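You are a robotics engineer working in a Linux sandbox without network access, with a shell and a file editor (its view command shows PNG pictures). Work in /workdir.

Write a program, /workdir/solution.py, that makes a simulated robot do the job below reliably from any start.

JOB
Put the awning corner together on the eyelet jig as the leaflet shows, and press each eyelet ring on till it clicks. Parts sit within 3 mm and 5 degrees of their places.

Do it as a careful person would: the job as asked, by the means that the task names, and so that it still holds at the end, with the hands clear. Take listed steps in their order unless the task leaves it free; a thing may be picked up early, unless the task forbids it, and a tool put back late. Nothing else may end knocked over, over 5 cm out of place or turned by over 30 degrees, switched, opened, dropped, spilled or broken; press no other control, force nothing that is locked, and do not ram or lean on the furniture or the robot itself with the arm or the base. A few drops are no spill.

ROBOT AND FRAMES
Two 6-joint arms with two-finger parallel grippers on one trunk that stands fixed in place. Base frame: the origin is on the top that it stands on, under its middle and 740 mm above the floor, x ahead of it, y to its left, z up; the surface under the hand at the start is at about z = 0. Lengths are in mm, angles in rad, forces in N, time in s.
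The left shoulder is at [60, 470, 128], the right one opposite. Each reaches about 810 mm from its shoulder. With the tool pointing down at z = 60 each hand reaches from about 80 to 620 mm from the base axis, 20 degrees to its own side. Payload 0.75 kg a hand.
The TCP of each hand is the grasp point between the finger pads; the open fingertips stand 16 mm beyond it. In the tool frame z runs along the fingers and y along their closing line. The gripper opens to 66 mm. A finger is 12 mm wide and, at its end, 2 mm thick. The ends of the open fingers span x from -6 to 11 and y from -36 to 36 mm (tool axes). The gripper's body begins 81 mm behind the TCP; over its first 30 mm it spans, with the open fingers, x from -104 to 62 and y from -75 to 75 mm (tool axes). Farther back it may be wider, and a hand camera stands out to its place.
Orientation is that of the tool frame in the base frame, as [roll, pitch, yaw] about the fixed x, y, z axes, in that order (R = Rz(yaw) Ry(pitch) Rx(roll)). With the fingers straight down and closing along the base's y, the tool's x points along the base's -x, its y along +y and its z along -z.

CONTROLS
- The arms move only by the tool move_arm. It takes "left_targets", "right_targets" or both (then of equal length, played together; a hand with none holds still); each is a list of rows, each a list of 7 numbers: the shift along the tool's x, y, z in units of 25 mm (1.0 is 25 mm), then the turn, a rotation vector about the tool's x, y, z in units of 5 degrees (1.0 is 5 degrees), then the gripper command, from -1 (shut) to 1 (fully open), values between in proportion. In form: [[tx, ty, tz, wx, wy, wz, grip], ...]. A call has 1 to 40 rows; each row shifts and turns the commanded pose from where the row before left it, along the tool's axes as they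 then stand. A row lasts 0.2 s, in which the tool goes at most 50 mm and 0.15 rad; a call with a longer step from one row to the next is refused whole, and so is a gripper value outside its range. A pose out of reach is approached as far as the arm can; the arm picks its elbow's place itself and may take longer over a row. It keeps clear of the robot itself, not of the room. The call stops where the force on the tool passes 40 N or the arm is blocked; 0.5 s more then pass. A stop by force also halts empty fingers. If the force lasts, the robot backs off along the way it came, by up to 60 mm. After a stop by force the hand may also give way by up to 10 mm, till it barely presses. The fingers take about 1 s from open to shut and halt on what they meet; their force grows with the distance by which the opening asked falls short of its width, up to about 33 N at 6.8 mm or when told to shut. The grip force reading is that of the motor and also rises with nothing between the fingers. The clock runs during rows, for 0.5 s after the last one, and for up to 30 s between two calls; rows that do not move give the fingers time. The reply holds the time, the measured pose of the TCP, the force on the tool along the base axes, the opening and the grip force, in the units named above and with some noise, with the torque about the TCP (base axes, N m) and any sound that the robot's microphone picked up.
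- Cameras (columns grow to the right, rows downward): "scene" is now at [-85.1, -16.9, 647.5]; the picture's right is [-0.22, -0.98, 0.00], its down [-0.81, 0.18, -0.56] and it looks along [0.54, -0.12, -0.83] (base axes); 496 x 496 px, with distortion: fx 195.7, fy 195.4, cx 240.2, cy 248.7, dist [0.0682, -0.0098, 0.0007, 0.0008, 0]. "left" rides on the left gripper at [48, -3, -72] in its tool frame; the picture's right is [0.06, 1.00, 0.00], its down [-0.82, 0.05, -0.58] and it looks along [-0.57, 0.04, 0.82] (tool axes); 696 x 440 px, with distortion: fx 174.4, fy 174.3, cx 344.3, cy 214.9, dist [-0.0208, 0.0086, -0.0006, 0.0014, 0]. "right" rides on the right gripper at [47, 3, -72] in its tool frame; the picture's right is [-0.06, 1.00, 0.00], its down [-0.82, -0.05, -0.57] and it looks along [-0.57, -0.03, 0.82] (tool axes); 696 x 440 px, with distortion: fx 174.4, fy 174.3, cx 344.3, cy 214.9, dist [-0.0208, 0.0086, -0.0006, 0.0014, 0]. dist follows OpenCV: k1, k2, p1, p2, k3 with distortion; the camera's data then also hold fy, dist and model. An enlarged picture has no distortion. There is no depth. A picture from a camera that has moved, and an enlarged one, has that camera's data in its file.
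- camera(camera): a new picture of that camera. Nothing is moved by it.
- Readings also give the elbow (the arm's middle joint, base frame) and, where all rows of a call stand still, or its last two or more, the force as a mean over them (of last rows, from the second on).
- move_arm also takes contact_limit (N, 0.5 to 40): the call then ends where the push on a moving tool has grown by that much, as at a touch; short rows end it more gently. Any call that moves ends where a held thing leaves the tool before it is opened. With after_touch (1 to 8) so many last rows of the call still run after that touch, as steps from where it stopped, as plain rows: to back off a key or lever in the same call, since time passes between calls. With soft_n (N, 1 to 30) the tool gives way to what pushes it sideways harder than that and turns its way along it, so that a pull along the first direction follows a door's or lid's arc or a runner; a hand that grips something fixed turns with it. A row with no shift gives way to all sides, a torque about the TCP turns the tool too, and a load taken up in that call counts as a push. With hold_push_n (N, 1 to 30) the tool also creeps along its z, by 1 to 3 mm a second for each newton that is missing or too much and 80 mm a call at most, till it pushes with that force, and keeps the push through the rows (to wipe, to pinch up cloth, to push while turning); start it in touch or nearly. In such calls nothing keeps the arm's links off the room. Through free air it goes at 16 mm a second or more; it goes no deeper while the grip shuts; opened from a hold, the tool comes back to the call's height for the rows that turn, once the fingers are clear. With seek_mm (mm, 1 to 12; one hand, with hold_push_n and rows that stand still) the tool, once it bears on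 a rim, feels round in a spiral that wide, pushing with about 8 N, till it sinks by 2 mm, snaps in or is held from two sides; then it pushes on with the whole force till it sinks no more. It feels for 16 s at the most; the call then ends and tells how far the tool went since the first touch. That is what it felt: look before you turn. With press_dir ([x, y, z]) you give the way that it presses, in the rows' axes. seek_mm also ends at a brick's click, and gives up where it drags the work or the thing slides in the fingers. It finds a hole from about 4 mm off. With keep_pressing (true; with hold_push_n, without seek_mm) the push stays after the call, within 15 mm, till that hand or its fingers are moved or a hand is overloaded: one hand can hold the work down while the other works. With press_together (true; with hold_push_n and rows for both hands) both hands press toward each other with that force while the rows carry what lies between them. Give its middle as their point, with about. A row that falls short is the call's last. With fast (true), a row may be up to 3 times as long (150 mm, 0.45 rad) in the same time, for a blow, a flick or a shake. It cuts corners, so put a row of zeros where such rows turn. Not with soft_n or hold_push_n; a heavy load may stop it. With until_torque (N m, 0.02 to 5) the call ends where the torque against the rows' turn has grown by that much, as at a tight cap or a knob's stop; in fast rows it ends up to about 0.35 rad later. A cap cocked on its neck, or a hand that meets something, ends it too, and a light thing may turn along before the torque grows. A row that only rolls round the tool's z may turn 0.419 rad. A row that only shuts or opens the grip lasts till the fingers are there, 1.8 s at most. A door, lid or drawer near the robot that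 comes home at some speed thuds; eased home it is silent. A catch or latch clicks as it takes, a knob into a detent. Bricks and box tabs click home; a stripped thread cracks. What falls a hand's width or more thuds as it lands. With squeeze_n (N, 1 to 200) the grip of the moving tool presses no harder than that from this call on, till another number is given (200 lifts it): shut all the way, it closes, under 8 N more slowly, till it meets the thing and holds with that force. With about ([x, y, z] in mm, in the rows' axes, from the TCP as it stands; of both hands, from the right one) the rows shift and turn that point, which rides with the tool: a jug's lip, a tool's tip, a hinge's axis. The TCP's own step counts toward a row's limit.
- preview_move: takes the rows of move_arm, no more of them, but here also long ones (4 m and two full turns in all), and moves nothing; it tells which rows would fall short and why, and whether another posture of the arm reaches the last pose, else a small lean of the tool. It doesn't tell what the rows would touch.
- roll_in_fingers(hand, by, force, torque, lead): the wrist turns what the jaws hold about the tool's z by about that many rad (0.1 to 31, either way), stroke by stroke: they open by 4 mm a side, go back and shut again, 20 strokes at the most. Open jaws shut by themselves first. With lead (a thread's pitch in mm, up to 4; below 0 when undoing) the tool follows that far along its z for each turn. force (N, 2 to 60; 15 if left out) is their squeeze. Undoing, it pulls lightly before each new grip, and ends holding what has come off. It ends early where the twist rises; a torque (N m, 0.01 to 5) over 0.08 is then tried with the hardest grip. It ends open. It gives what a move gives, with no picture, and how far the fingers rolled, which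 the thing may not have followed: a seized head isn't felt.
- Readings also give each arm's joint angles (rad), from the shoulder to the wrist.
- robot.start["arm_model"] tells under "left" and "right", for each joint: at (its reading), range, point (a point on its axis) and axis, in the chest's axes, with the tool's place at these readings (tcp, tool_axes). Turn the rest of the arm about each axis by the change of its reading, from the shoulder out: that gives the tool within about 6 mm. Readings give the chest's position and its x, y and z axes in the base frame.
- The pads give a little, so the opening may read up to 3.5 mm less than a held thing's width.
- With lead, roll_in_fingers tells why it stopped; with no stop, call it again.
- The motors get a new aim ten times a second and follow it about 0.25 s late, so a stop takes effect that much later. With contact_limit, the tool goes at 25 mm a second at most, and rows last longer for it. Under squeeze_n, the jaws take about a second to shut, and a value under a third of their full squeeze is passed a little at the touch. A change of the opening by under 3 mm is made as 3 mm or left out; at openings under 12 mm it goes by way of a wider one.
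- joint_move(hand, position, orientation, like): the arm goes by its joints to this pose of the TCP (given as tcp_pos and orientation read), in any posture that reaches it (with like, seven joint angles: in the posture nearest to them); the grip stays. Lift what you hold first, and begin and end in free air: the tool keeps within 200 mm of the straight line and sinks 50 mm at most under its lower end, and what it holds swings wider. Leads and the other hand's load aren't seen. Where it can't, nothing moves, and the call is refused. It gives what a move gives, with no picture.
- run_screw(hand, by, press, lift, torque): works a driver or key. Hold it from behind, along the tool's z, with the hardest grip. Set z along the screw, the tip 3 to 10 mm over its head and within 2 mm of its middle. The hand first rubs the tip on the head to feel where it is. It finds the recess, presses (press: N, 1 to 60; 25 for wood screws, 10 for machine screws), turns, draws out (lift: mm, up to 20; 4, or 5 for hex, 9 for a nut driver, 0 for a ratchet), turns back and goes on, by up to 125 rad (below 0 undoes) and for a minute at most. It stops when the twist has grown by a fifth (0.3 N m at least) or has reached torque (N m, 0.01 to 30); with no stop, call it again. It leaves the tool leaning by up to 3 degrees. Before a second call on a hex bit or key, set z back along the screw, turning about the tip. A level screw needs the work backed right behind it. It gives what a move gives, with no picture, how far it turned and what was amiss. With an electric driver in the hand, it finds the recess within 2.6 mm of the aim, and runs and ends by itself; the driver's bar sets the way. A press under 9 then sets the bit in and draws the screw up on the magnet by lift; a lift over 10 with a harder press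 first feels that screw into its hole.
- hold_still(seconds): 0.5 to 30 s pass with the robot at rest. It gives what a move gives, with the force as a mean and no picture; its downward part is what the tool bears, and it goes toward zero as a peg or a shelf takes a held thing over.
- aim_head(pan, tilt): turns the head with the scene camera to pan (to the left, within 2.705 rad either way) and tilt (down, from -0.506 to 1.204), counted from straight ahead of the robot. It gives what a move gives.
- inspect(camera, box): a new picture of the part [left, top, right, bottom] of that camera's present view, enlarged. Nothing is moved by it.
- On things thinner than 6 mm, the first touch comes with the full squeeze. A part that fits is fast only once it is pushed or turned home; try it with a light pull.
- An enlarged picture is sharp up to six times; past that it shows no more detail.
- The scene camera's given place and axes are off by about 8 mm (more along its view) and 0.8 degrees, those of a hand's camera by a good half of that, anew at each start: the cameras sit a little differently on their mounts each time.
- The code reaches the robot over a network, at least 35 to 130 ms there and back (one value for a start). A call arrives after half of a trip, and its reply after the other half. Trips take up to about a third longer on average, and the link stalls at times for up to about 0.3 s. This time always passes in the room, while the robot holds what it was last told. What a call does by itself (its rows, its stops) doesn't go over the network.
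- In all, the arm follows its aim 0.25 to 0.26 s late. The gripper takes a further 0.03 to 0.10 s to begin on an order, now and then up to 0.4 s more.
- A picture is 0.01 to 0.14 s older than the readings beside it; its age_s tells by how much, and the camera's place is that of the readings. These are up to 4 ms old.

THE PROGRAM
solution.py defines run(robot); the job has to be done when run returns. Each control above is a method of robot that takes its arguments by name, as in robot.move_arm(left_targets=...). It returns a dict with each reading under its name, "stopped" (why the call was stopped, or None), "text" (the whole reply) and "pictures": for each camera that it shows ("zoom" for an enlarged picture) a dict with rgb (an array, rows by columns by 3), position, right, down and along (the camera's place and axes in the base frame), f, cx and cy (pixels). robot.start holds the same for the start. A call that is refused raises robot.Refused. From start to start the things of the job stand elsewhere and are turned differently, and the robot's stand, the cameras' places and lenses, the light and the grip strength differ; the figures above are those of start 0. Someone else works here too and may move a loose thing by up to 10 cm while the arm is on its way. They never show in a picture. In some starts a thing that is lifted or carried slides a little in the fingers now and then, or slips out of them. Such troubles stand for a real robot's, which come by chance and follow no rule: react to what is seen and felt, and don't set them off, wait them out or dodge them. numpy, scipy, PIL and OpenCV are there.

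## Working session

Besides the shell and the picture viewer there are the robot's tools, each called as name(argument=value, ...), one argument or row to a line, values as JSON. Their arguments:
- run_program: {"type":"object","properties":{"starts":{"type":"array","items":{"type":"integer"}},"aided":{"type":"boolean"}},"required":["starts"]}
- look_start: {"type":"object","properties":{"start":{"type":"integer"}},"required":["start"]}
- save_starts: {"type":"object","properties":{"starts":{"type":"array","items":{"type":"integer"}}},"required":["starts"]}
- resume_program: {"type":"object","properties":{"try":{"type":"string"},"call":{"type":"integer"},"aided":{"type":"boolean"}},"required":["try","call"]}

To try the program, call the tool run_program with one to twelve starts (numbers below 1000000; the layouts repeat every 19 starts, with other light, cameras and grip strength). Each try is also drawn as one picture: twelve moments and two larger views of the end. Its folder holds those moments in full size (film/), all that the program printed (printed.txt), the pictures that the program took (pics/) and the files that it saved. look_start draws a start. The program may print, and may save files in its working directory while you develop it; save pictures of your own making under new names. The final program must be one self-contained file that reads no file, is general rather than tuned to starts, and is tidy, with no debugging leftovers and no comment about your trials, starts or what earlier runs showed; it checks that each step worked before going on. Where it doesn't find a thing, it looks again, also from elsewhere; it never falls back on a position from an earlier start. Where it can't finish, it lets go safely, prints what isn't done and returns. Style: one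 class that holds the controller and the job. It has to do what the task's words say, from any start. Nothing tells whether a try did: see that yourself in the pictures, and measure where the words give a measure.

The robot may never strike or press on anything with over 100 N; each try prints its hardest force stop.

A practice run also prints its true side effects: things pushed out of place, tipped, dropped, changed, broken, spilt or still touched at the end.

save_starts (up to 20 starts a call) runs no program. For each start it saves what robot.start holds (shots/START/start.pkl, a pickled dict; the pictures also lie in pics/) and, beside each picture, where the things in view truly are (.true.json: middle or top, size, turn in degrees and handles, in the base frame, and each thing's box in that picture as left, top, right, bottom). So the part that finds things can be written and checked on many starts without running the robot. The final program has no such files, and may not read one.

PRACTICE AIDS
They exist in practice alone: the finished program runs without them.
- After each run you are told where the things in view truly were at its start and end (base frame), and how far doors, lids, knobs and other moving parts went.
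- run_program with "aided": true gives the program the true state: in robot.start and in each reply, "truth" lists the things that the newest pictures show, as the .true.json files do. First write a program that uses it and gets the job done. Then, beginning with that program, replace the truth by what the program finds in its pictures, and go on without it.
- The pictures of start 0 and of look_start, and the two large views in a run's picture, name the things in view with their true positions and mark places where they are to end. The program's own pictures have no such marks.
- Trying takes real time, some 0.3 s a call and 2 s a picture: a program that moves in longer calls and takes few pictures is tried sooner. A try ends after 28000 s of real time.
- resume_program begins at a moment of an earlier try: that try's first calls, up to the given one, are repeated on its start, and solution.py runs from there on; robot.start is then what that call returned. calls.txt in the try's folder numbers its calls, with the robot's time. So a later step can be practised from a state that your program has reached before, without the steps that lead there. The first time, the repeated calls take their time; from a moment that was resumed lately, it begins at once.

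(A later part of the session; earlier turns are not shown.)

View /workdir/dev/a.png

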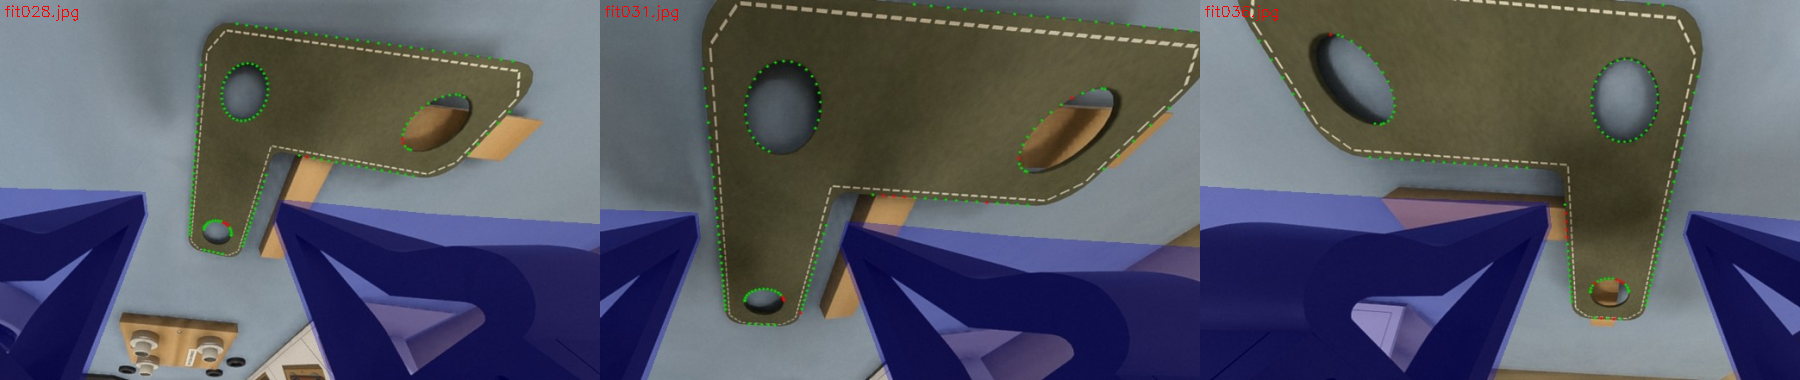

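```bash
cd /workdir; wc -l dev/core.py; sed -n 1,420p dev/core.py
```

```text
1324 dev/core.py
"""Assembles the awning corner on the eyelet jig: barrels, canvas, leather, rings.

Poses are 4 x 4 matrices in the base frame, in mm. A hand's frame is the tool's, moved to the
middle of the fingertips. A part's frame lies under it, at its axis or its corner hole.
"""
from itertools import permutations, product
from types import SimpleNamespace as Record

import cv2
import numpy as np
from numpy.linalg import inv, norm
from scipy.spatial.transform import Rotation

# Robot
JOINTS = [0, 1, 3, 4, 5, 6]
FINGERTIPS = np.array([2.85, 0, 16.5])
FULL_GAP = 66
PLAY = np.array([4.4, 2.1, 2.6, 1.6, 1.8, 4.8]) / 1000      # half the friction band of an unloaded joint
STIFFNESS = np.array([43, 265, 227, 10, 37, 10]) * 1000.    # N mm per rad
MOST_STRETCH, MOST_ROLL, LEAST_ELBOW = 590, 2.6, .36
DOWN = np.diag([-1., 1, -1])
HAND_BODY = np.array([[x, side * y, -97] for x, y in ((-107, 0), (-107, 40), (-50, 75), (0, 75), (45, 75), (60, 30))
                      for side in (1, -1)], float)
POLE, POLE_RADIUS = np.array([-15, 0]), 40
LEAFLET_LEAN = .34

# Jig and parts, the latter in the leaflet's order
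NEEDED = {'barrel': 3, 'canvas': 1, 'leather': 1, 'ring': 3}
PITCH = 110
POSTS = np.array([[0, 0, 0], [PITCH, 0, 0], [0, -PITCH, 0]], float)
MIDDLE = np.array([PITCH / 2, -PITCH / 2, 0])
BOARD = (-39.5, 149.5, -149.5, 39.5)
LABEL = (77.4, 92.8, -137.2, -40.8)
BOARD_TOP, ANVIL_TOP, PIN_TOP, TUBE_TOP = 18, 30, 41.2, 47.2
FLANGE, RING_HEIGHT, SHEET, BATTEN = 2.5, 8, 3, 14
RIM, TUBE, BORE, HOLE = 22, 13, 10.9, 14
HALF_WIDTH = {'canvas': 28, 'leather': 26}
SEAT = {'barrel': ANVIL_TOP, 'canvas': ANVIL_TOP + FLANGE, 'leather': ANVIL_TOP + FLANGE + SHEET,
        'ring': ANVIL_TOP + FLANGE + 2 * SHEET}
ENTRY = {kind: (PIN_TOP if kind == 'barrel' else TUBE_TOP) - seat for kind, seat in SEAT.items()}

# Grasps
WIDTH = {'barrel': 2 * TUBE, 'canvas': 56, 'leather': 52, 'ring': 2 * RIM}
OPENING = {'barrel': 46, 'canvas': FULL_GAP, 'leather': FULL_GAP, 'ring': 60}
SQUEEZE = {'barrel': 20, 'canvas': 20, 'leather': 20, 'ring': 200}
TIP_HEIGHT = {'barrel': 5.5, 'canvas': -5.5, 'leather': -5, 'ring': 2.3}
SHEET_GRIP = 41
LEANS = np.radians([0, 10, 20])
PECKS = [(0, 0), (0, 0), (1.8, 0), (-1.8, 0), (0, 1.8), (0, -1.8)]
THREADING = 6.5
MOST_SETBACKS = 16

# Colours as the logarithm of their ratio to the table's, and how colour changes across an edge
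COLOURS = {'table': (0, 0, 0), 'shade': (-.35, -.36, -.38), 'canvas': (-.37, -.49, -.88),
           'leather': (.05, -.45, -1), 'wood': (.25, -.04, -.5), 'dark': (-1.15, -1.2, -1.22),
           'white': (.35, .23, .1)}
ANY, BRIGHTER, DARKER, BLUER = (0, 0, 0), (.4, .4, .4), (-.4, -.4, -.4), (-.7, 0, .7)
CELL = 2
MAP_X, MAP_Y = np.arange(-90, 620, CELL), np.arange(-660, 660, CELL)


def turn(vector):
    return cv2.Rodrigues(np.array(vector, float))[0]


def turn_of(matrix):
    return Rotation.from_matrix(matrix[:3, :3]).as_rotvec()


def pose(place=(0, 0, 0), axes=np.eye(3)):
    matrix = np.eye(4)
    matrix[:3, :3], matrix[:3, 3] = axes, place
    return matrix


def twist(six):
    return pose(six[:3], turn(six[3:]))


def twist_of(matrix):
    return np.r_[matrix[:3, 3], turn_of(matrix)]


def level(place, yaw=0.):
    return pose(place, turn([0, 0, yaw]))


def yaw_of(matrix):
    return np.arctan2(matrix[1, 0], matrix[0, 0])


def apply(matrix, points):
    return np.asarray(points) @ matrix[:3, :3].T + matrix[:3, 3]


def raised(matrix, height):
    return pose([0, 0, height]) @ matrix


def tilt_of(matrix):
    return np.arccos(np.clip(matrix[2, 2], -1, 1))


def leaning(lean):
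    """A hand that points down and leans along x, with its camera on the lower side."""
    return pose(axes=turn([0, -lean, 0]) @ DOWN)


def project(view, points):
    """Pixels of points that are given in the camera's frame."""
    return points[..., :2] / np.maximum(points[..., 2:], 1) * view.f + view.centre


def sample(image, pixels):
    return cv2.remap(image, pixels.astype(np.float32), None, cv2.INTER_LINEAR,
                     borderMode=cv2.BORDER_REPLICATE)


def segment(start, end, change, count):
    """Edge rows: point, direction, and the change of colour toward the direction's right."""
    start, end = np.array(start, float), np.array(end, float)
    points = start + np.outer((np.arange(count) + .5) / count, end - start)
    return np.c_[points, np.tile(np.r_[(end - start) / norm(end - start), change], (count, 1))]


def circle(centre, radius, height, change, count=40):
    """Edge rows of a level circle; the change of colour counts outward."""
    angle = (np.arange(count) + .5) * 2 * np.pi / count
    cos, sin = np.cos(angle), np.sin(angle)
    return np.c_[centre[0] + radius * cos, centre[1] + radius * sin, height + 0 * cos,
                 -sin, cos, 0 * cos, np.tile(change, (count, 1))]


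def outline(corners, height, change, margin=0., spacing=5):
    """Edge rows of a level polygon that runs anticlockwise, less a margin at the corners."""
    rows = []
    for start, end in zip(corners, np.roll(corners, -1, 0)):
        length = norm(end - start)
        inset = (end - start) * margin / length
        rows.append(segment([*(start + inset), height], [*(end - inset), height], change,
                            max(3, int((length - 2 * margin) / spacing))))
    return np.vstack(rows)


def rectangle(x0, x1, y0, y1):
    return np.array([[x0, y0], [x1, y0], [x1, y1], [x0, y1]])


def corner_shape(half):
    far = PITCH + half
    return np.array([[-half, half], [-half, -far], [half, -far], [half, -half], [far, -half],
                     [far, half]], float)


def box_distance(points, x0, x1, y0, y1):
    x, y = points[..., 0], points[..., 1]
    dx, dy = np.maximum(x0 - x, x - x1), np.maximum(y0 - y, y - y1)
    return np.hypot(np.maximum(dx, 0), np.maximum(dy, 0)) + np.minimum(np.maximum(dx, dy), 0)


def corner_distance(points, half):
    return np.minimum(box_distance(points, -half, PITCH + half, -half, half),
                      box_distance(points, -half, half, -PITCH - half, half))


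def wall_shown(edges, eye):
    """How wide the wall under each level edge shows, per mm of its height; its outside is on the right."""
    return ((eye[0] - edges[:, 0]) * edges[:, 4] - (eye[1] - edges[:, 1]) * edges[:, 3]) / (eye[2] - edges[:, 2])


def facing(edges, eye):
    return wall_shown(edges, eye) > 0


def sight_line(edges, eye, height):
    """Where the lines from the edges to the eye pass the given height."""
    points = edges[:, :3]
    return points + (eye - points) * ((height - points[:, 2]) / (eye[2] - points[:, 2]))[:, None]


def unhidden(edges, eye, centre, radius, bottom, top):
    """The edges that an upright cylinder does not hide."""
    seen = np.ones(len(edges), bool)
    for height in np.linspace(bottom, top, 4):
        away = norm(sight_line(edges, eye, height)[:, :2] - centre[:2], axis=1)
        seen &= (edges[:, 2] > height - .1) | (away > radius)
    return edges[seen]


class AwningCorner:
    """The controller of both arms and the job that they do."""

    def __init__(self, robot):
        self.robot = robot
        self.reading = robot.start
        self.arms = [self.describe_arm(name) for name in ('left', 'right')]
        self.scene = self.jig = self.jig_from_head = self.leaflet = None
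        self.doubt = np.diag(np.r_[([.045] * 6 + [1.5] * 3 + [.008] * 3) * 2, 12, 12, .03] ** 2)
        self.loose, self.lost, self.not_found = [], [], []
        self.tried, self.failed = [], []
        self.placed = {kind: set() for kind in NEEDED}
        self.clicks = 0

    # ---------------------------------------------------------------- kinematics

    def describe_arm(self, name):
        model = self.robot.start['arm_model'][name]
        chest = pose(self.reading['chest position'], np.transpose(self.reading['chest axes']))
        axes = np.array(model['axis'])[JOINTS] @ chest[:3, :3].T
        tool_axes = Rotation.from_matrix(np.transpose(model['tool_axes'])).as_matrix()
        arm = Record(name=name, axes=axes / norm(axes, axis=1)[:, None],
                     points=apply(chest, np.array(model['point'])[JOINTS]),
                     home=np.array(model['at'])[JOINTS], limits=np.array(model['range'])[JOINTS],
                     hand=chest @ pose(model['tcp'], tool_axes) @ pose(FINGERTIPS),
                     error=np.zeros(12), bias=np.zeros(6), command=None, grip=1., held=None,
                     lens=self.view_of(self.robot.start['pictures'][name]), mount=np.eye(4),
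                     parked=False, adrift=False, calibrated=False)
        arm.side = np.sign(arm.points[0, 1])
        arm.wrist = apply(inv(arm.hand), arm.points[4])
        arm.camera = inv(self.read_pose(arm)) @ arm.lens.pose
        return arm

    @staticmethod
    def forward(arm, joints):
        """The hand's pose and its Jacobian."""
        chain, axes, points = np.eye(4), [], []
        for axis, point, angle in zip(arm.axes, arm.points, joints - arm.home):
            axes.append(chain[:3, :3] @ axis)
            points.append(apply(chain, point))
            step = turn(axis * angle)
            chain = chain @ pose(point - step @ point, step)
        hand = chain @ arm.hand
        return hand, np.vstack([np.cross(axes, hand[:3, 3] - points).T, np.transpose(axes)])

    def inverse(self, arm, goal, joints):
        for _ in range(40):
            hand, jacobian = self.forward(arm, joints)
            miss = np.r_[goal[:3, 3] - hand[:3, 3], turn_of(goal @ inv(hand))]
            step = np.linalg.lstsq(jacobian, miss, rcond=None)[0]
            joints = joints + step / max(1, np.abs(step).max() / .3)
            if np.abs(step).max() < 1e-5:
                return joints
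        return None

    def read_pose(self, arm):
        axes = Rotation.from_euler('xyz', self.reading[arm.name + '_orientation']).as_matrix()
        return pose(self.reading[arm.name + '_tcp_pos'], axes) @ pose(FINGERTIPS)

    def joints(self, arm):
        rough = np.array(self.reading[arm.name + '_joint angles'])[JOINTS]
        fine = self.inverse(arm, self.read_pose(arm), rough)
        return rough if fine is None else fine

    def true_pose(self, arm, joints=None, error=None):
        """Where the hand truly is, given the errors of the joints' zeros and of the hand's seat."""
        joints = self.joints(arm) if joints is None else joints
        error = arm.error if error is None else error
        return self.forward(arm, joints + error[:6])[0] @ twist(error[6:])

    @staticmethod
    def posture(arm, hand):
        """Roughly the waist's and the wrist's turn, and how far the wrist is from the shoulder."""
        out = apply(hand, arm.wrist) - arm.points[1]
        waist = np.arctan2(out[1], out[0])
        return waist, (yaw_of(hand @ pose(axes=DOWN)) - waist + np.pi) % (2 * np.pi) - np.pi, norm(out)

    def joints_for(self, arm, goal):
        """The readings at which the hand truly has this pose, or None if it is out of reach."""
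        waist, roll, _ = self.posture(arm, goal)
        seed = np.array([-arm.side * waist, .2, 1.2, 0, 1.7, roll * np.sign(arm.axes[5, 2])])
        joints = self.inverse(arm, goal @ inv(twist(arm.error[6:])), seed)
        if joints is None:
            return None
        joints = joints - arm.error[:6]
        within = (joints > arm.limits[:, 0] + .06) & (joints < arm.limits[:, 1] - .06)
        return joints if within.all() and joints[2] > LEAST_ELBOW else None

    def reaches(self, arm, hand):
        """Whether the arm takes a pose with ease, clear of its own base."""
        _, roll, stretch = self.posture(arm, hand)
        nearest = 135 + min(80, 150 * abs(roll) + 400 * tilt_of(hand @ pose(axes=DOWN)))
        return abs(roll) < MOST_ROLL and stretch < MOST_STRETCH and norm(hand[:2, 3] - arm.points[0, :2]) > nearest

    def within_reach(self, arm, goal):
        """The pose, drawn toward the arm's shoulder as far as is needed to reach it with ease."""
        inward = np.r_[arm.points[0, :2] - goal[:2, 3], 0]
        for back in range(0, 400, 10):
            near = pose(inward / norm(inward) * back) @ goal
            if self.posture(arm, near)[2] < MOST_STRETCH:
                return near
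        raise RuntimeError('a pose is out of reach')

    # ---------------------------------------------------------------- motion

    def call(self, control, **arguments):
        reply = getattr(self.robot, control)(**arguments)
        if 'left_tcp_pos' in reply:
            self.reading = reply
        heard = ' '.join(line for line in reply['text'].splitlines() if line.startswith('heard'))
        self.clicks += 'snap' in heard or 'click' in heard
        return reply

    def gap(self, arm):
        return self.reading[arm.name + '_finger_gap']

    def anchor(self, arm):
        """Commands the present pose by the joints, which leaves the commanded pose known."""
        joints = self.joints(arm) + self.hang(arm, self.joints(arm))[0]
        tool = self.forward(arm, joints)[0] @ pose(-FINGERTIPS)
        self.call('joint_move', hand=arm.name, position=tool[:3, 3].tolist(),
                  orientation=Rotation.from_matrix(tool[:3, :3]).as_euler('xyz').tolist(),
                  like=np.insert(joints, 2, 0).tolist())
        arm.command, arm.adrift = joints, False

    def send(self, arm, commands, rest=0, **options):
        """Plays commanded joint angles as rows; tells whether all of them ran."""
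        rows, tool = [], self.forward(arm, arm.command)[0] @ pose(-FINGERTIPS)
        for joints in commands:
            goal = self.forward(arm, joints)[0] @ pose(-FINGERTIPS)
            step = twist_of(inv(tool) @ goal)
            count = int(max(norm(step[:3]) / 48, norm(step[3:]) / .145)) + 1
            for index in range(count):
                part = twist_of(inv(tool) @ goal) / (count - index)
                rows.append([*(part[:3] / 25), *(part[3:] / np.radians(5)), arm.grip])
                tool = tool @ twist(part)
            arm.command = joints
        rows += [[0] * 6 + [arm.grip]] * rest
        for first in range(0, len(rows), 40):
            batch = np.array(rows[first:first + 40], float).tolist()
            reply = self.call('move_arm', **{arm.name + '_targets': batch}, **options)
            if reply['stopped'] or 'out of reach' in reply['text']:
                arm.command, arm.adrift = self.joints(arm), True
                return False
        return True

    def hang(self, arm, joints):
        """By how much the command has to lie off the joints for their load, and for their friction."""
        reach, forearm = np.abs(self.forward(arm, joints)[1][2, 1:3])
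        sag = np.array([0, 2 - .0525 * reach + .014 * forearm, -2 - .03 * forearm, 0, 0, 0]) / 1000
        return sag + arm.bias, PLAY + .55 * np.abs(sag)

    def follow(self, arm, path, rest=0):
        """Leads the joints along a path, commanding each beyond its friction."""
        last = self.joints(arm)
        sag, play = self.hang(arm, last)
        lead = np.clip((arm.command - last - sag) / play, -1, 1)
        commands = []
        for joints in path:
            sag, play = self.hang(arm, joints)
            lead = np.clip(lead + (joints - last) / .0012, -1, 1)
            commands.append(joints + sag + lead * play)
            last = joints
        arm.parked = False
        if not self.send(arm, commands, rest):
            raise RuntimeError(f'the {arm.name} arm was stopped')
        return lead

    def glide(self, arm, path, rest=1):
        """Follows a path through free air and learns from where it ends."""
        lead = self.follow(arm, path, rest)
        miss = np.clip(path[-1] - self.joints(arm), -.01, .01)
        arm.bias = np.clip(arm.bias + .3 * miss * (np.abs(lead) > .8), -.02, .02)

    def path(self, arm, goals, pace):
        """Joint angles along straight lines through true poses, a row's length apart."""
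        path, start = [], self.joints(arm)
        for goal in goals:
            end = self.joints_for(arm, goal)
            if end is None:
                raise RuntimeError('a pose is out of reach')
            origin = self.true_pose(arm, start)[:3, 3]
            count = int(max(norm(goal[:3, 3] - origin) / pace, np.abs(end - start).max() / .13)) + 1
            for share in np.arange(1, count) / count:
                blend = start + share * (end - start)
                between = self.forward(arm, blend)[0]
                between[:3, 3] += origin + share * (goal[:3, 3] - origin) - self.true_pose(arm, blend)[:3, 3]
                joints = self.inverse(arm, between, blend)
                path.append(blend if joints is None else joints)
            path.append(end)
            start = end
        return path

    def move(self, arm, *goals, pace=30, rest=1):
        self.glide(arm, self.path(arm, goals, pace), rest)

    def settle(self, arm, goal, across=.8, height=1.5):
        """Brings the fingertips onto a pose closely; the wrist takes out the last sideways miss."""
        for _ in range(7):
            joints = self.joints(arm)
            hand = self.true_pose(arm, joints)
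            miss = np.r_[goal[:3, 3] - hand[:3, 3], turn_of(goal @ inv(hand))]
            if abs(miss[2]) > height or norm(miss[:2]) > 2.2 or norm(miss[3:5]) > .025:
                self.move(arm, goal, pace=12, rest=2)
            elif norm(miss[:2]) > across or abs(miss[5]) > .007:
                jacobian = self.forward(arm, joints + arm.error[:6])[1]
                joints[3:] += .8 * np.linalg.solve(jacobian[[0, 1, 5], 3:], miss[[0, 1, 5]])
                self.glide(arm, [joints], rest=2)
            else:
                break

    def descend(self, arm, goal, pace, beyond=0.):
        """Goes down to a pose where it may touch something; tells how far above it the hand stays."""
        self.follow(arm, self.path(arm, [raised(goal, -beyond)], pace), rest=2)
        return self.true_pose(arm)[2, 3] - goal[2, 3]

    def rise(self, arm, height, pace=12):
        self.move(arm, self.within_reach(arm, raised(self.true_pose(arm), height)), pace=pace, rest=2)

    def travel(self, arm, goal, clear, pace=35):
        """Goes up, across at a clear height and down; it turns or carries a sheet well off the leaflet."""
        if arm.adrift:
            self.follow(arm, self.path(arm, [self.within_reach(arm, raised(self.true_pose(arm), 30))], 12))
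            self.anchor(arm)
        here = self.true_pose(arm)
        height = max(clear, min(here[2, 3], goal[2, 3]))
        ends = [self.within_reach(arm, raised(end, max(0, height - end[2, 3]))) for end in (here, goal)]
        margin = 90 if norm(turn_of(inv(here) @ goal)) > .3 else 0
        if arm.held and arm.held.kind in HALF_WIDTH:
            margin = 145
        if self.leaflet and margin:
```

```bash
cd /workdir; sed -n 420,860p dev/core.py
```

```text
        if self.leaflet and margin:
            ends[1:1] = [pose([min(0, self.leaflet.foot - margin - end[0, 3]), 0, 0]) @ end for end in ends]
        ends = [end for end in ends if self.joints_for(arm, end) is not None] + [goal]
        kept = [end for before, end in zip([here] + ends, ends) if not np.allclose(before, end)]
        self.move(arm, *(kept or [goal]), pace=pace, rest=2)

    def park(self, arm):
        if not arm.parked:
            self.travel(arm, pose([250, arm.points[0, 1], 240], DOWN), 110, pace=45)
            arm.parked = True

    def take_turn(self, arm):
        for other in self.arms:
            if other is not arm:
                self.park(other)

    def set_fingers(self, arm, gap, **options):
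        arm.grip = 2 * gap / FULL_GAP - 1
        self.send(arm, [], rest=1, **options)
        self.send(arm, [], rest=2)

    # ---------------------------------------------------------------- pictures

    @staticmethod
    def view_of(picture):
        axes = Rotation.from_matrix(np.c_[picture['right'], picture['down'], picture['along']])
        rgb = picture['rgb']
        return Record(rgb=rgb, image=cv2.GaussianBlur(rgb.astype(np.float32), (0, 0), .8),
                      f=picture['f'], centre=np.array([picture['cx'], picture['cy']]),
                      pose=pose(picture['position'], axes.as_matrix()),
                      free=np.ones(rgb.shape[:2], np.uint8))

    def enlarge(self, camera, lens, points):
        """An undistorted picture that holds these points of the camera's frame."""
        size = np.array(lens.rgb.shape[1::-1])
        pixels = np.clip(project(lens, points), 0, size)
        low, high = pixels.min(0), pixels.max(0)
        span = size * np.clip(((high - low) / size).max(), 1 / 6, .9)
        corner = np.clip((low + high - span) / 2, 0, size - span)
        box = np.round(np.r_[corner, corner + span]).astype(int).tolist()
        return self.view_of(self.call('inspect', camera=camera, box=box)['pictures']['zoom'])

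    def look(self, arm, points):
        """A hand camera's picture of points of the base frame, with the fingers masked out."""
        camera = arm.mount @ arm.camera
        view = self.enlarge(arm.name, arm.lens, apply(inv(self.true_pose(arm) @ camera), points))
        view.arm, view.joints = arm, self.joints(arm)
        refined = self.inverse(arm, view.pose @ inv(arm.camera), view.joints)
        view.joints = view.joints if refined is None else refined
        view.pose = self.true_pose(arm, view.joints) @ camera
        half = self.gap(arm) / 2
        finger = np.array([[6, half - 1, 1], [-6, half - 1, 1], [-19, half - 1, -80], [-19, 400, -80],
                           [21, 400, -42], [21, half + 22, -42], [6, half + 3, 1]])
        for side in (1, -1):
            self.mask(view, apply(inv(camera), finger * [1, side, 1]))
        return view

    @staticmethod
    def tinted(view, sheet):
        """The picture redrawn dark wherever it has the colour of the sheet that lies about there."""
        leg = np.array([[along, across, SHEET] for along in range(24, 90, 8) for across in (-14, 0, 14)])
        pixels = project(view, apply(inv(view.pose) @ sheet, np.vstack([leg, leg @ turn([0, 0, np.pi / 2])])))
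        colours = cv2.GaussianBlur(np.log(np.float32(view.rgb) + 8), (0, 0), .5)
        miss = colours - np.median(sample(colours, pixels[None])[0], 0)
        grey = miss.mean(-1, keepdims=True)
        away = np.sqrt(((miss - grey) ** 2).sum(-1, keepdims=True) + .03 * grey ** 2)
        image = cv2.GaussianBlur(np.repeat(100 + 140 * np.tanh(away / .5), 3, -1), (0, 0), .6)
        return Record(**{**vars(view), 'image': image})

    @staticmethod
    def mask(view, points):
        cv2.fillPoly(view.free, [np.round(project(view, points)).astype(np.int32)], 0)

    # ---------------------------------------------------------------- edge models

    @staticmethod
    def finger_edges(gap):
        rows = []
        for side in (1, -1):
            y, flip = side * gap / 2, np.array(BRIGHTER) * side
            rows += [segment([3.5, y, 0], [-3.5, y, 0], flip, 8),
                     segment([-5.23, y, -1.9], [-10.13, y, -31.8], flip, 14),
                     segment([13.7, y + side * 7.94, -31.8], [5.62, y + side * 2.26, -2.5], flip, 14)]
        return np.vstack(rows)

    @staticmethod
    def barrel_edges(eye):
        flange = unhidden(circle((0, 0), RIM, FLANGE, ANY, 60), eye, np.zeros(2), TUBE + .5, FLANGE,
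                          TUBE_TOP - ANVIL_TOP)
        return np.vstack([flange, circle((0, 0), BORE, TUBE_TOP - ANVIL_TOP, BRIGHTER)])

    @staticmethod
    def ring_outline(eye):
        outer = circle((0, 0), RIM, 6.2, BRIGHTER, 60)
        outer[facing(outer, eye), 2] = 0
        return outer

    def ring_edges(self, eye):
        inner = circle((0, 0), 13.3, 1.3, DARKER)
        inner[facing(inner, eye), 2] = RING_HEIGHT
        return np.vstack([self.ring_outline(eye), inner])

    @staticmethod
    def sheet_edges(kind, eye):
        """The edges of a sheet in a tinted picture, less those whose wall shows."""
        holes = np.vstack([circle(post, HOLE, SHEET, BRIGHTER, 32) for post in POSTS])
        holes[:, 3:6] *= -1
        edges = np.vstack([outline(corner_shape(HALF_WIDTH[kind]), SHEET, BRIGHTER, margin=15), holes])
        walls = wall_shown(edges, eye)
        edges[walls > 0, 2] = SHEET / 2
        return edges[walls < .25]

    def post_edges(self, index, eye):
        centre = POSTS[index]
        if index not in self.placed['barrel']:
            foot = circle(centre, 10.1, ANVIL_TOP, ANY, 24)
            base = unhidden(circle(centre, 22.5, ANVIL_TOP, (0, 0, -1)), eye, centre, 10, ANVIL_TOP, PIN_TOP)
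            return np.vstack([circle(centre, 8, PIN_TOP, ANY, 24), foot[facing(foot, eye)], base])
        if self.placed['canvas']:
            around = circle(centre, TUBE, TUBE_TOP - 2, DARKER, 24)
            around = around[wall_shown(around, eye) < .05]
        else:
            around = unhidden(circle(centre, RIM, SEAT['canvas'], (0, 0, -1)), eye, centre, TUBE + .5,
                              SEAT['canvas'], TUBE_TOP)
        return np.vstack([circle(centre, BORE, TUBE_TOP, BRIGHTER), around])

    def jig_edges(self, eye):
        board = outline(rectangle(*BOARD), BOARD_TOP, BLUER, margin=4, spacing=6)
        flat = np.vstack([board[~facing(board, eye)],
                          outline(rectangle(*LABEL), BOARD_TOP, (0, 0, -1), margin=1, spacing=4)])
        for post in POSTS:
            flat = unhidden(flat, eye, post, 23.5, BOARD_TOP, ANVIL_TOP + FLANGE)
            flat = unhidden(flat, eye, post, TUBE + 1, ANVIL_TOP, TUBE_TOP)
        if self.placed['canvas']:
            flat = flat[corner_distance(sight_line(flat, eye, SEAT['leather']), 28) > 4]
        return np.vstack([flat] + [self.post_edges(index, eye) for index in range(3)])

    def edges_of(self, kind):
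        if kind in HALF_WIDTH:
            return lambda eye: self.sheet_edges(kind, eye)
        return self.barrel_edges if kind == 'barrel' else self.ring_edges

    # ---------------------------------------------------------------- fitting

    @staticmethod
    def visible(view, model, thing):
        """The model's edges in sight, their pixels and normals, and their pixels per mm."""
        seen_from = inv(view.pose) @ thing
        edges = model(inv(seen_from)[:3, 3])
        points = apply(seen_from, edges[:, :3])
        pixels = project(view, points)
        size = np.array(view.free.shape[::-1])
        column, row = np.clip(pixels, 0, size - 1).astype(int).T
        keep = (points[:, 2] > 15) & ((pixels > 3) & (pixels < size - 4)).all(1) & (view.free[row, column] > 0)
        along = project(view, points + .1 * edges[:, 3:6] @ seen_from[:3, :3].T) - pixels
        normals = along[:, ::-1] * [-1, 1] / (norm(along, axis=1)[:, None] + 1e-12)
        return edges[keep], pixels[keep], normals[keep], view.f / points[keep, 2]

    @staticmethod
    def contrast(difference, changes):
        plain = ~changes.any(-1)
        return np.where(plain, norm(difference, axis=-1) * .5, (difference * changes).sum(-1))

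    def search(self, view, model, guess, span, step, rises=(0,), yaws=(0,)):
        """The pose on a grid around the guess at which the model's edges have the most contrast."""
        image = np.log(cv2.GaussianBlur(view.image, (0, 0), 1) + 20)
        grid = np.arange(-(span // step), span // step + 1) * step
        shifts = np.stack(np.meshgrid(grid, grid, rises), -1).reshape(-1, 3)
        best, found = -np.inf, guess
        for yaw in yaws:
            turned = guess @ level((0, 0, 0), yaw)
            edges, _, normals, scale = self.visible(view, model, turned)
            if len(edges) < 15:
                continue
            pixels = project(view, apply(inv(view.pose) @ turned, edges[:, :3] + shifts[:, None]))
            reach = normals * np.maximum(.7 * step * scale, 1.5)[:, None]
            change = sample(image, pixels + reach) - sample(image, pixels - reach)
            score = np.clip(self.contrast(change, edges[:, 6:]), -.25, .25)
            score = (score * sample(view.free, pixels)).mean(1)
            if score.max() > best:
                best, found = score.max(), turned @ pose(shifts[score.argmax()])
        return found

    def nearest_edges(self, view, edges, pixels, normals, reach):
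        """Along each normal, the offset and the strength of the best edge within reach."""
        steps = np.arange(-np.ceil(reach) - 1, np.ceil(reach) + 1.1, .5)
        across = pixels[:, None] + normals[:, None] * steps[:, None]
        along = (normals[:, ::-1] * [1, -1])[:, None]
        profile = sum(sample(view.image, across + along * side) for side in (-1.5, 0, 1.5)) / 3
        change = (profile[:, 2:] - profile[:, :-2]) / (profile.mean(1, keepdims=True) + 20)
        strength = self.contrast(change, edges[:, None, 6:])
        middle, steps = strength[:, 1:-1], steps[2:-2]
        peaks = np.where((middle >= strength[:, :-2]) & (middle > strength[:, 2:]), middle, 0)
        best = (peaks * np.exp(-.8 * (steps / reach) ** 2)).argmax(1)
        before, peak, after = (strength[np.arange(len(best)), best + i] for i in range(3))
        fraction = np.clip(.5 * (before - after) / np.minimum(before - 2 * peak + after, -1e-9), -1, 1)
        return steps[best] + .5 * fraction, peaks[np.arange(len(best)), best]

    def fit(self, view, model, guess, spread, reaches=(2.5, 1.6, 1, .7, .7)):
        """Lays the model's edges onto the picture's; spread is how far the guess may be off."""
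        spread, change = np.array(spread, float), np.zeros(6)
        result = Record(pose=guess, share=0., count=0, covariance=np.diag(spread ** 2))
        for reach in reaches:
            edges, pixels, normals, scale = self.visible(view, model, guess @ twist(change))
            if len(edges) < 15:
                return result
            reach = max(2.5 * reach / .7, reach * np.median(scale))
            offsets, strength = self.nearest_edges(view, edges, pixels, normals, reach)
            found = pixels + normals * offsets[:, None]
            seen_from = inv(view.pose) @ guess

            def misses(six):
                return ((project(view, apply(seen_from @ twist(six), edges[:, :3])) - found) * normals).sum(1)

            for _ in range(3):
                miss = misses(change)
                slope = np.array([misses(change + nudge) - miss for nudge in np.eye(6) * 1e-4]).T / 1e-4
                weight = (strength > .015) / (1 + (miss / (.22 * reach)) ** 2) / (.35 * reach) ** 2
                normal = slope.T @ (slope * weight[:, None]) + np.diag(spread ** -2)
                change = change - np.linalg.solve(normal, slope.T @ (weight * miss) + change / spread ** 2)
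        agree = (strength > .015) & (np.abs(misses(change)) < .35 * reach)
        return Record(pose=guess @ twist(change), share=agree.mean(), count=agree.sum(), covariance=inv(normal))

    # ---------------------------------------------------------------- calibration

    def calibrate_camera(self, arm):
        """Finds how the hand's camera sits, from the outline of the fingers."""
        hand = self.true_pose(arm)
        view = self.look(arm, apply(hand, [[12, y, z] for y in (-48, 48) for z in (12, -30)]))
        view.free[:] = 1
        hand, edges = self.true_pose(arm, view.joints), self.finger_edges(self.gap(arm))
        guess = self.search(view, lambda eye: edges, hand, 14, 1.4, rises=np.arange(-14, 15, 2))
        fit = self.fit(view, lambda eye: edges, guess, [5, 5, 5, .006, .006, .006])
        if fit.share > .7:
            arm.mount = inv(fit.pose) @ hand @ arm.mount
        return fit.share > .7

    def learn(self, view, fit):
        """Refines both arms' errors and the jig's pose with a sighting of it; returns that sighting."""
        arm = view.arm
        in_hand = inv(self.true_pose(arm, view.joints)) @ fit.pose
        noise = fit.covariance + np.diag([.7, .7, .7, .004, .004, .004]) ** 2
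        own = slice(0, 12) if arm is self.arms[0] else slice(12, 24)

        def misses(state):
            seen = self.true_pose(arm, view.joints, state[own]) @ in_hand
            return twist_of(inv(seen) @ level([*state[24:26], 0], state[26]))

        state = prior = np.r_[self.arms[0].error, self.arms[1].error, self.jig[:2, 3], yaw_of(self.jig)]
        for _ in range(3):
            miss = misses(state)
            slope = np.array([misses(state + nudge) - miss for nudge in np.eye(27) * 1e-5]).T / 1e-5
            surprise, weight = miss + slope @ (prior - state), inv(slope @ self.doubt @ slope.T + noise)
            gain = self.doubt @ slope.T @ weight
            state = prior - gain @ surprise
        if surprise @ weight @ surprise > 60:
            return None
        self.doubt = self.doubt - gain @ slope @ self.doubt
        self.arms[0].error, self.arms[1].error = state[:12], state[12:24]
        self.jig = level([*state[24:26], 0], state[26])
        return self.true_pose(arm, view.joints) @ in_hand

    def sight_jig(self, arm, span=6):
        """The jig's pose as this hand now sees it, or None."""
        corners = rectangle(*(BOARD + np.array([-1, 1, -1, 1]) * (span + 4)))
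        view = self.look(arm, apply(self.jig, np.c_[corners, [20] * 4]))
        step = max(2, span / 14)
        guess = self.search(view, self.jig_edges, self.jig, span, step, rises=np.linspace(-.4, .4, 5) * span,
                            yaws=np.linspace(-1, 1, 5) * span / 600)
        spread = np.r_[[span / 2] * 3, [.015 + span / 900] * 3]
        fit = self.fit(view, self.jig_edges, guess, spread, (2 * step, 1.5 * step, step, 1.6, 1, .7, .7))
        return self.learn(view, fit) if fit.share > .55 and fit.count > 60 else None

    def calibrate_arm(self, arm):
        """Looks at the fingers and at the jig from several sides."""
        self.take_turn(arm)
        good, seen_fingers = 0, False
        for shift, height, yaw in ((0, 170, 0), (-20, 110, -50), (20, 110, 35), (0, 140, -20), (30, 180, 15)):
            middle = apply(self.jig, MIDDLE) + [10 + shift, 40 * arm.side, height]
            goal = level(middle, np.radians(yaw) * arm.side) @ pose(axes=DOWN)
            self.travel(arm, self.within_reach(arm, goal), 110)
            seen_fingers = seen_fingers or self.calibrate_camera(arm)
            if seen_fingers and self.sight_jig(arm, (64, 30, 14)[good]) is not None:
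                good += 1
            if good == 3:
                arm.calibrated = True
                return
        raise RuntimeError(f'the {arm.name} hand could not find its bearings')

    # ---------------------------------------------------------------- survey

    @staticmethod
    def colour_map(views):
        """For each colour, where on the table it shows, seen from above."""
        grid = np.stack(np.meshgrid(MAP_X, MAP_Y, [10], indexing='ij'), -1)[:, :, 0]
        ratios, known = np.zeros(grid.shape, np.float32), np.zeros(grid.shape[:2], bool)
        for view in views:
            points = apply(inv(view.pose), grid)
            pixels = project(view, points)
            size = np.array(view.free.shape[::-1])
            seen = (points[..., 2] > 20) & ((pixels > 0) & (pixels < size - 1)).all(-1)
            seen &= sample(view.free, pixels) > 0
            colours = np.log(sample(view.image, pixels) + 8)
            middle = colours[seen & (np.abs(grid[..., 0] - 230) < 230) & (np.abs(grid[..., 1]) < 420)]
            blueness = middle[:, 2] - middle[:, 0]
            table = np.median(middle[blueness >= np.median(blueness)], 0)
            ratios[seen], known = colours[seen] - table, known | seen
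        distances = []
        for colour in COLOURS.values():
            miss = ratios - np.float32(colour)
            grey = miss.mean(-1, keepdims=True)
            distances.append(((miss - grey) ** 2).sum(-1) + .2 * grey[..., 0] ** 2)
        nearest = np.argmin(distances, 0)
        return {name: np.float32(known & (nearest == index)) for index, name in enumerate(COLOURS)}

    @staticmethod
    def match_shape(layer, distance, radius):
        """The score and pose of the best match of a shape, given by its signed distance."""
        small = cv2.resize(layer, None, fx=.5, fy=.5, interpolation=cv2.INTER_AREA)
        steps = np.arange(-(radius // 4), radius // 4 + 1) * 2 * CELL
        grid = np.stack(np.meshgrid(steps, steps, [0], indexing='ij'), -1)[:, :, 0]
        best = (-np.inf, None)
        for yaw in np.radians(np.arange(-180, 180, 4)):
            away = distance(grid @ turn([0, 0, yaw]))
            kernel = np.float32(away < 0) - np.float32((away > 0) & (away < 16))
            score = cv2.filter2D(small, -1, kernel / (away < 0).sum(), borderType=cv2.BORDER_CONSTANT)
            row, column = np.unravel_index(score.argmax(), score.shape)
            if score.max() > best[0]:
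                best = (score.max(), level([MAP_X[2 * row] + 1, MAP_Y[2 * column] + 1, 0], yaw))
        return best

    @staticmethod
    def band(layer, inner, outer):
        """The mean of a layer over a ring around each place."""
        steps = np.arange(-(outer // CELL), outer // CELL + 1) * CELL
        radius = np.hypot(*np.meshgrid(steps, steps))
        kernel = np.float32((radius >= inner) & (radius <= outer))
        return cv2.filter2D(layer, -1, kernel / kernel.sum(), borderType=cv2.BORDER_CONSTANT)

    def find_leaflet(self, layers):
        white = cv2.morphologyEx(np.uint8(layers['white']), cv2.MORPH_OPEN, np.ones((2, 2)))
        white[MAP_X < 250] = 0
        count, labels, stats, _ = cv2.connectedComponentsWithStats(white)
        central = np.abs(MAP_Y[stats[:, 0] + stats[:, 2] // 2]) < 380
        areas = np.r_[0, (stats[:, 4] * central)[1:]]
        if areas.max() < 800:
            return None
        rows, columns = np.nonzero(labels == areas.argmax())
        foot = np.percentile(MAP_X[rows], 2)
        ends = MAP_Y[columns[MAP_X[rows] < foot + 40]]
        return Record(foot=foot, low=ends.min(), high=ends.max())

    def read_table(self, views):
        """Finds the jig, the leaflet and the loose parts in pictures of the table."""
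        layers = self.colour_map(views)
        grid = np.stack(np.meshgrid(MAP_X, MAP_Y, [0], indexing='ij'), -1)[:, :, 0]
        eye = views[0].pose[:3, 3]

        def lowered(thing, height):
            place = eye + (thing[:3, 3] - eye) * (eye[2] - height) / (eye[2] - 10)
            return level([*place[:2], 0], yaw_of(thing))

        def wood(points):
            posts = norm(points[:, :, None] - POSTS, axis=-1).min(-1)
            return np.maximum(box_distance(points, *BOARD), 23 - posts)

        self.leaflet = self.leaflet or self.find_leaflet(layers)
        free = norm(grid, axis=-1) > 62
        if self.leaflet:
            free &= box_distance(grid, self.leaflet.foot, 900, self.leaflet.low - 15, self.leaflet.high + 15) > 3
        if self.jig is None:
            score, jig = self.match_shape((layers['wood'] + layers['leather']) * free, wood, 232)
            if score < .6:
                return []
            self.jig = lowered(jig, BOARD_TOP)
        things = []
        for kind, half in HALF_WIDTH.items():
            score, sheet = self.match_shape(layers[kind] * free, lambda points: corner_distance(points, half), 160)
            if score > .45:
                height = SEAT[kind] + 6 if self.over_jig(apply(sheet, MIDDLE)) else BATTEN
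                things.append(Record(kind=kind, pose=raised(lowered(sheet, height + SHEET), height)))
        on_jig = box_distance(apply(inv(self.jig), grid), *(BOARD + np.array([-4, 6, -4, 4]))) < 0
        free &= ~on_jig
        dark, white = layers['dark'] + .6 * layers['shade'], layers['white'] * free
        around = self.band(np.maximum(layers['table'] + layers['shade'], on_jig), 29, 38)
        scores = {'ring': self.band(dark, 14, 21) - self.band(layers['dark'], 0, 8) - self.band(dark, 28, 36),
                  'barrel': .75 * self.band(white, 12, 21) + .5 * self.band((1 - layers['table']) * free, 0, 16)
                  - (self.band(white, 0, 22) < .12) - 2 * (1 - around)}
        for kind, score in scores.items():
            score = score * free * (around > .6)
            while score.max() > .42:
                row, column = np.unravel_index(score.argmax(), score.shape)
                things.append(Record(kind=kind, pose=lowered(pose(grid[row, column]), 5)))
                score[norm(grid - grid[row, column], axis=-1) < 38] = 0
        return [thing for thing in things if self.missing(thing.kind)
                and sum(norm(thing.pose[:2, 3] - place) < 20 for place in self.not_found) < 2]

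    def survey(self):
        """Parks the hands and maps the table from the head."""
        for arm in self.arms:
            self.park(arm)
        if self.scene is None:
            self.call('aim_head', pan=0., tilt=1.15)
            self.scene = self.view_of(self.call('camera', camera='scene')['pictures']['scene'])
        views = []
        for side in (1, -1):
            corners = [[x, side * y, 0] for x, y in ((-70, -40), (-70, 400), (150, 620), (600, 620), (600, -40))]
            views.append(self.enlarge('scene', self.scene, apply(inv(self.scene.pose), corners)))
            if self.jig_from_head is not None:
                views[-1].pose = pose(apply(self.jig, MIDDLE) - self.jig_from_head) @ views[-1].pose
        known = self.jig is not None
        self.loose = self.read_table(views)
        if self.jig is not None and not known:
            self.jig_from_head = apply(self.jig, MIDDLE)

    def add_loose(self, thing):
        """Notes a part, unless it is known already."""
        same = (other.kind == thing.kind and (thing.kind in HALF_WIDTH or norm(other.pose[:2, 3] - thing.pose[:2, 3]) < 30)
                for other in self.loose)
        if not any(same):
            self.loose.append(thing)

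    def survey_closely(self):
        """Maps the table with each hand's camera, for what the head does not see."""
        for arm in self.arms:
            self.take_turn(arm)
            self.travel(arm, level([290, 130 * arm.side, 290], 0) @ leaning(-.15), 110)
            corners = [[x, y * arm.side, 0] for x in (20, 560) for y in (-250, 600)]
            for thing in self.read_table([self.look(arm, np.array(corners, float))]):
                self.add_loose(thing)

    def hunt(self, kind):
        """Looks for a part that the head does not see: where it was lost, on the jig, and all over."""
        spots = [] if kind in HALF_WIDTH else self.lost[-1:] + [*apply(self.jig, [MIDDLE, *POSTS])]
        for spot in spots:
            arm = min(self.arms, key=lambda arm: norm(spot[:2] - arm.points[0, :2]))
            self.take_turn(arm)
            arm.grip = 1.
            over = [min(spot[0] + 25, self.jig[0, 3] + PITCH), spot[1], 135]
            self.travel(arm, self.within_reach(arm, pose(over, DOWN)), 110)
            thing = Record(kind=kind, pose=level([*spot[:2], 0]))
```

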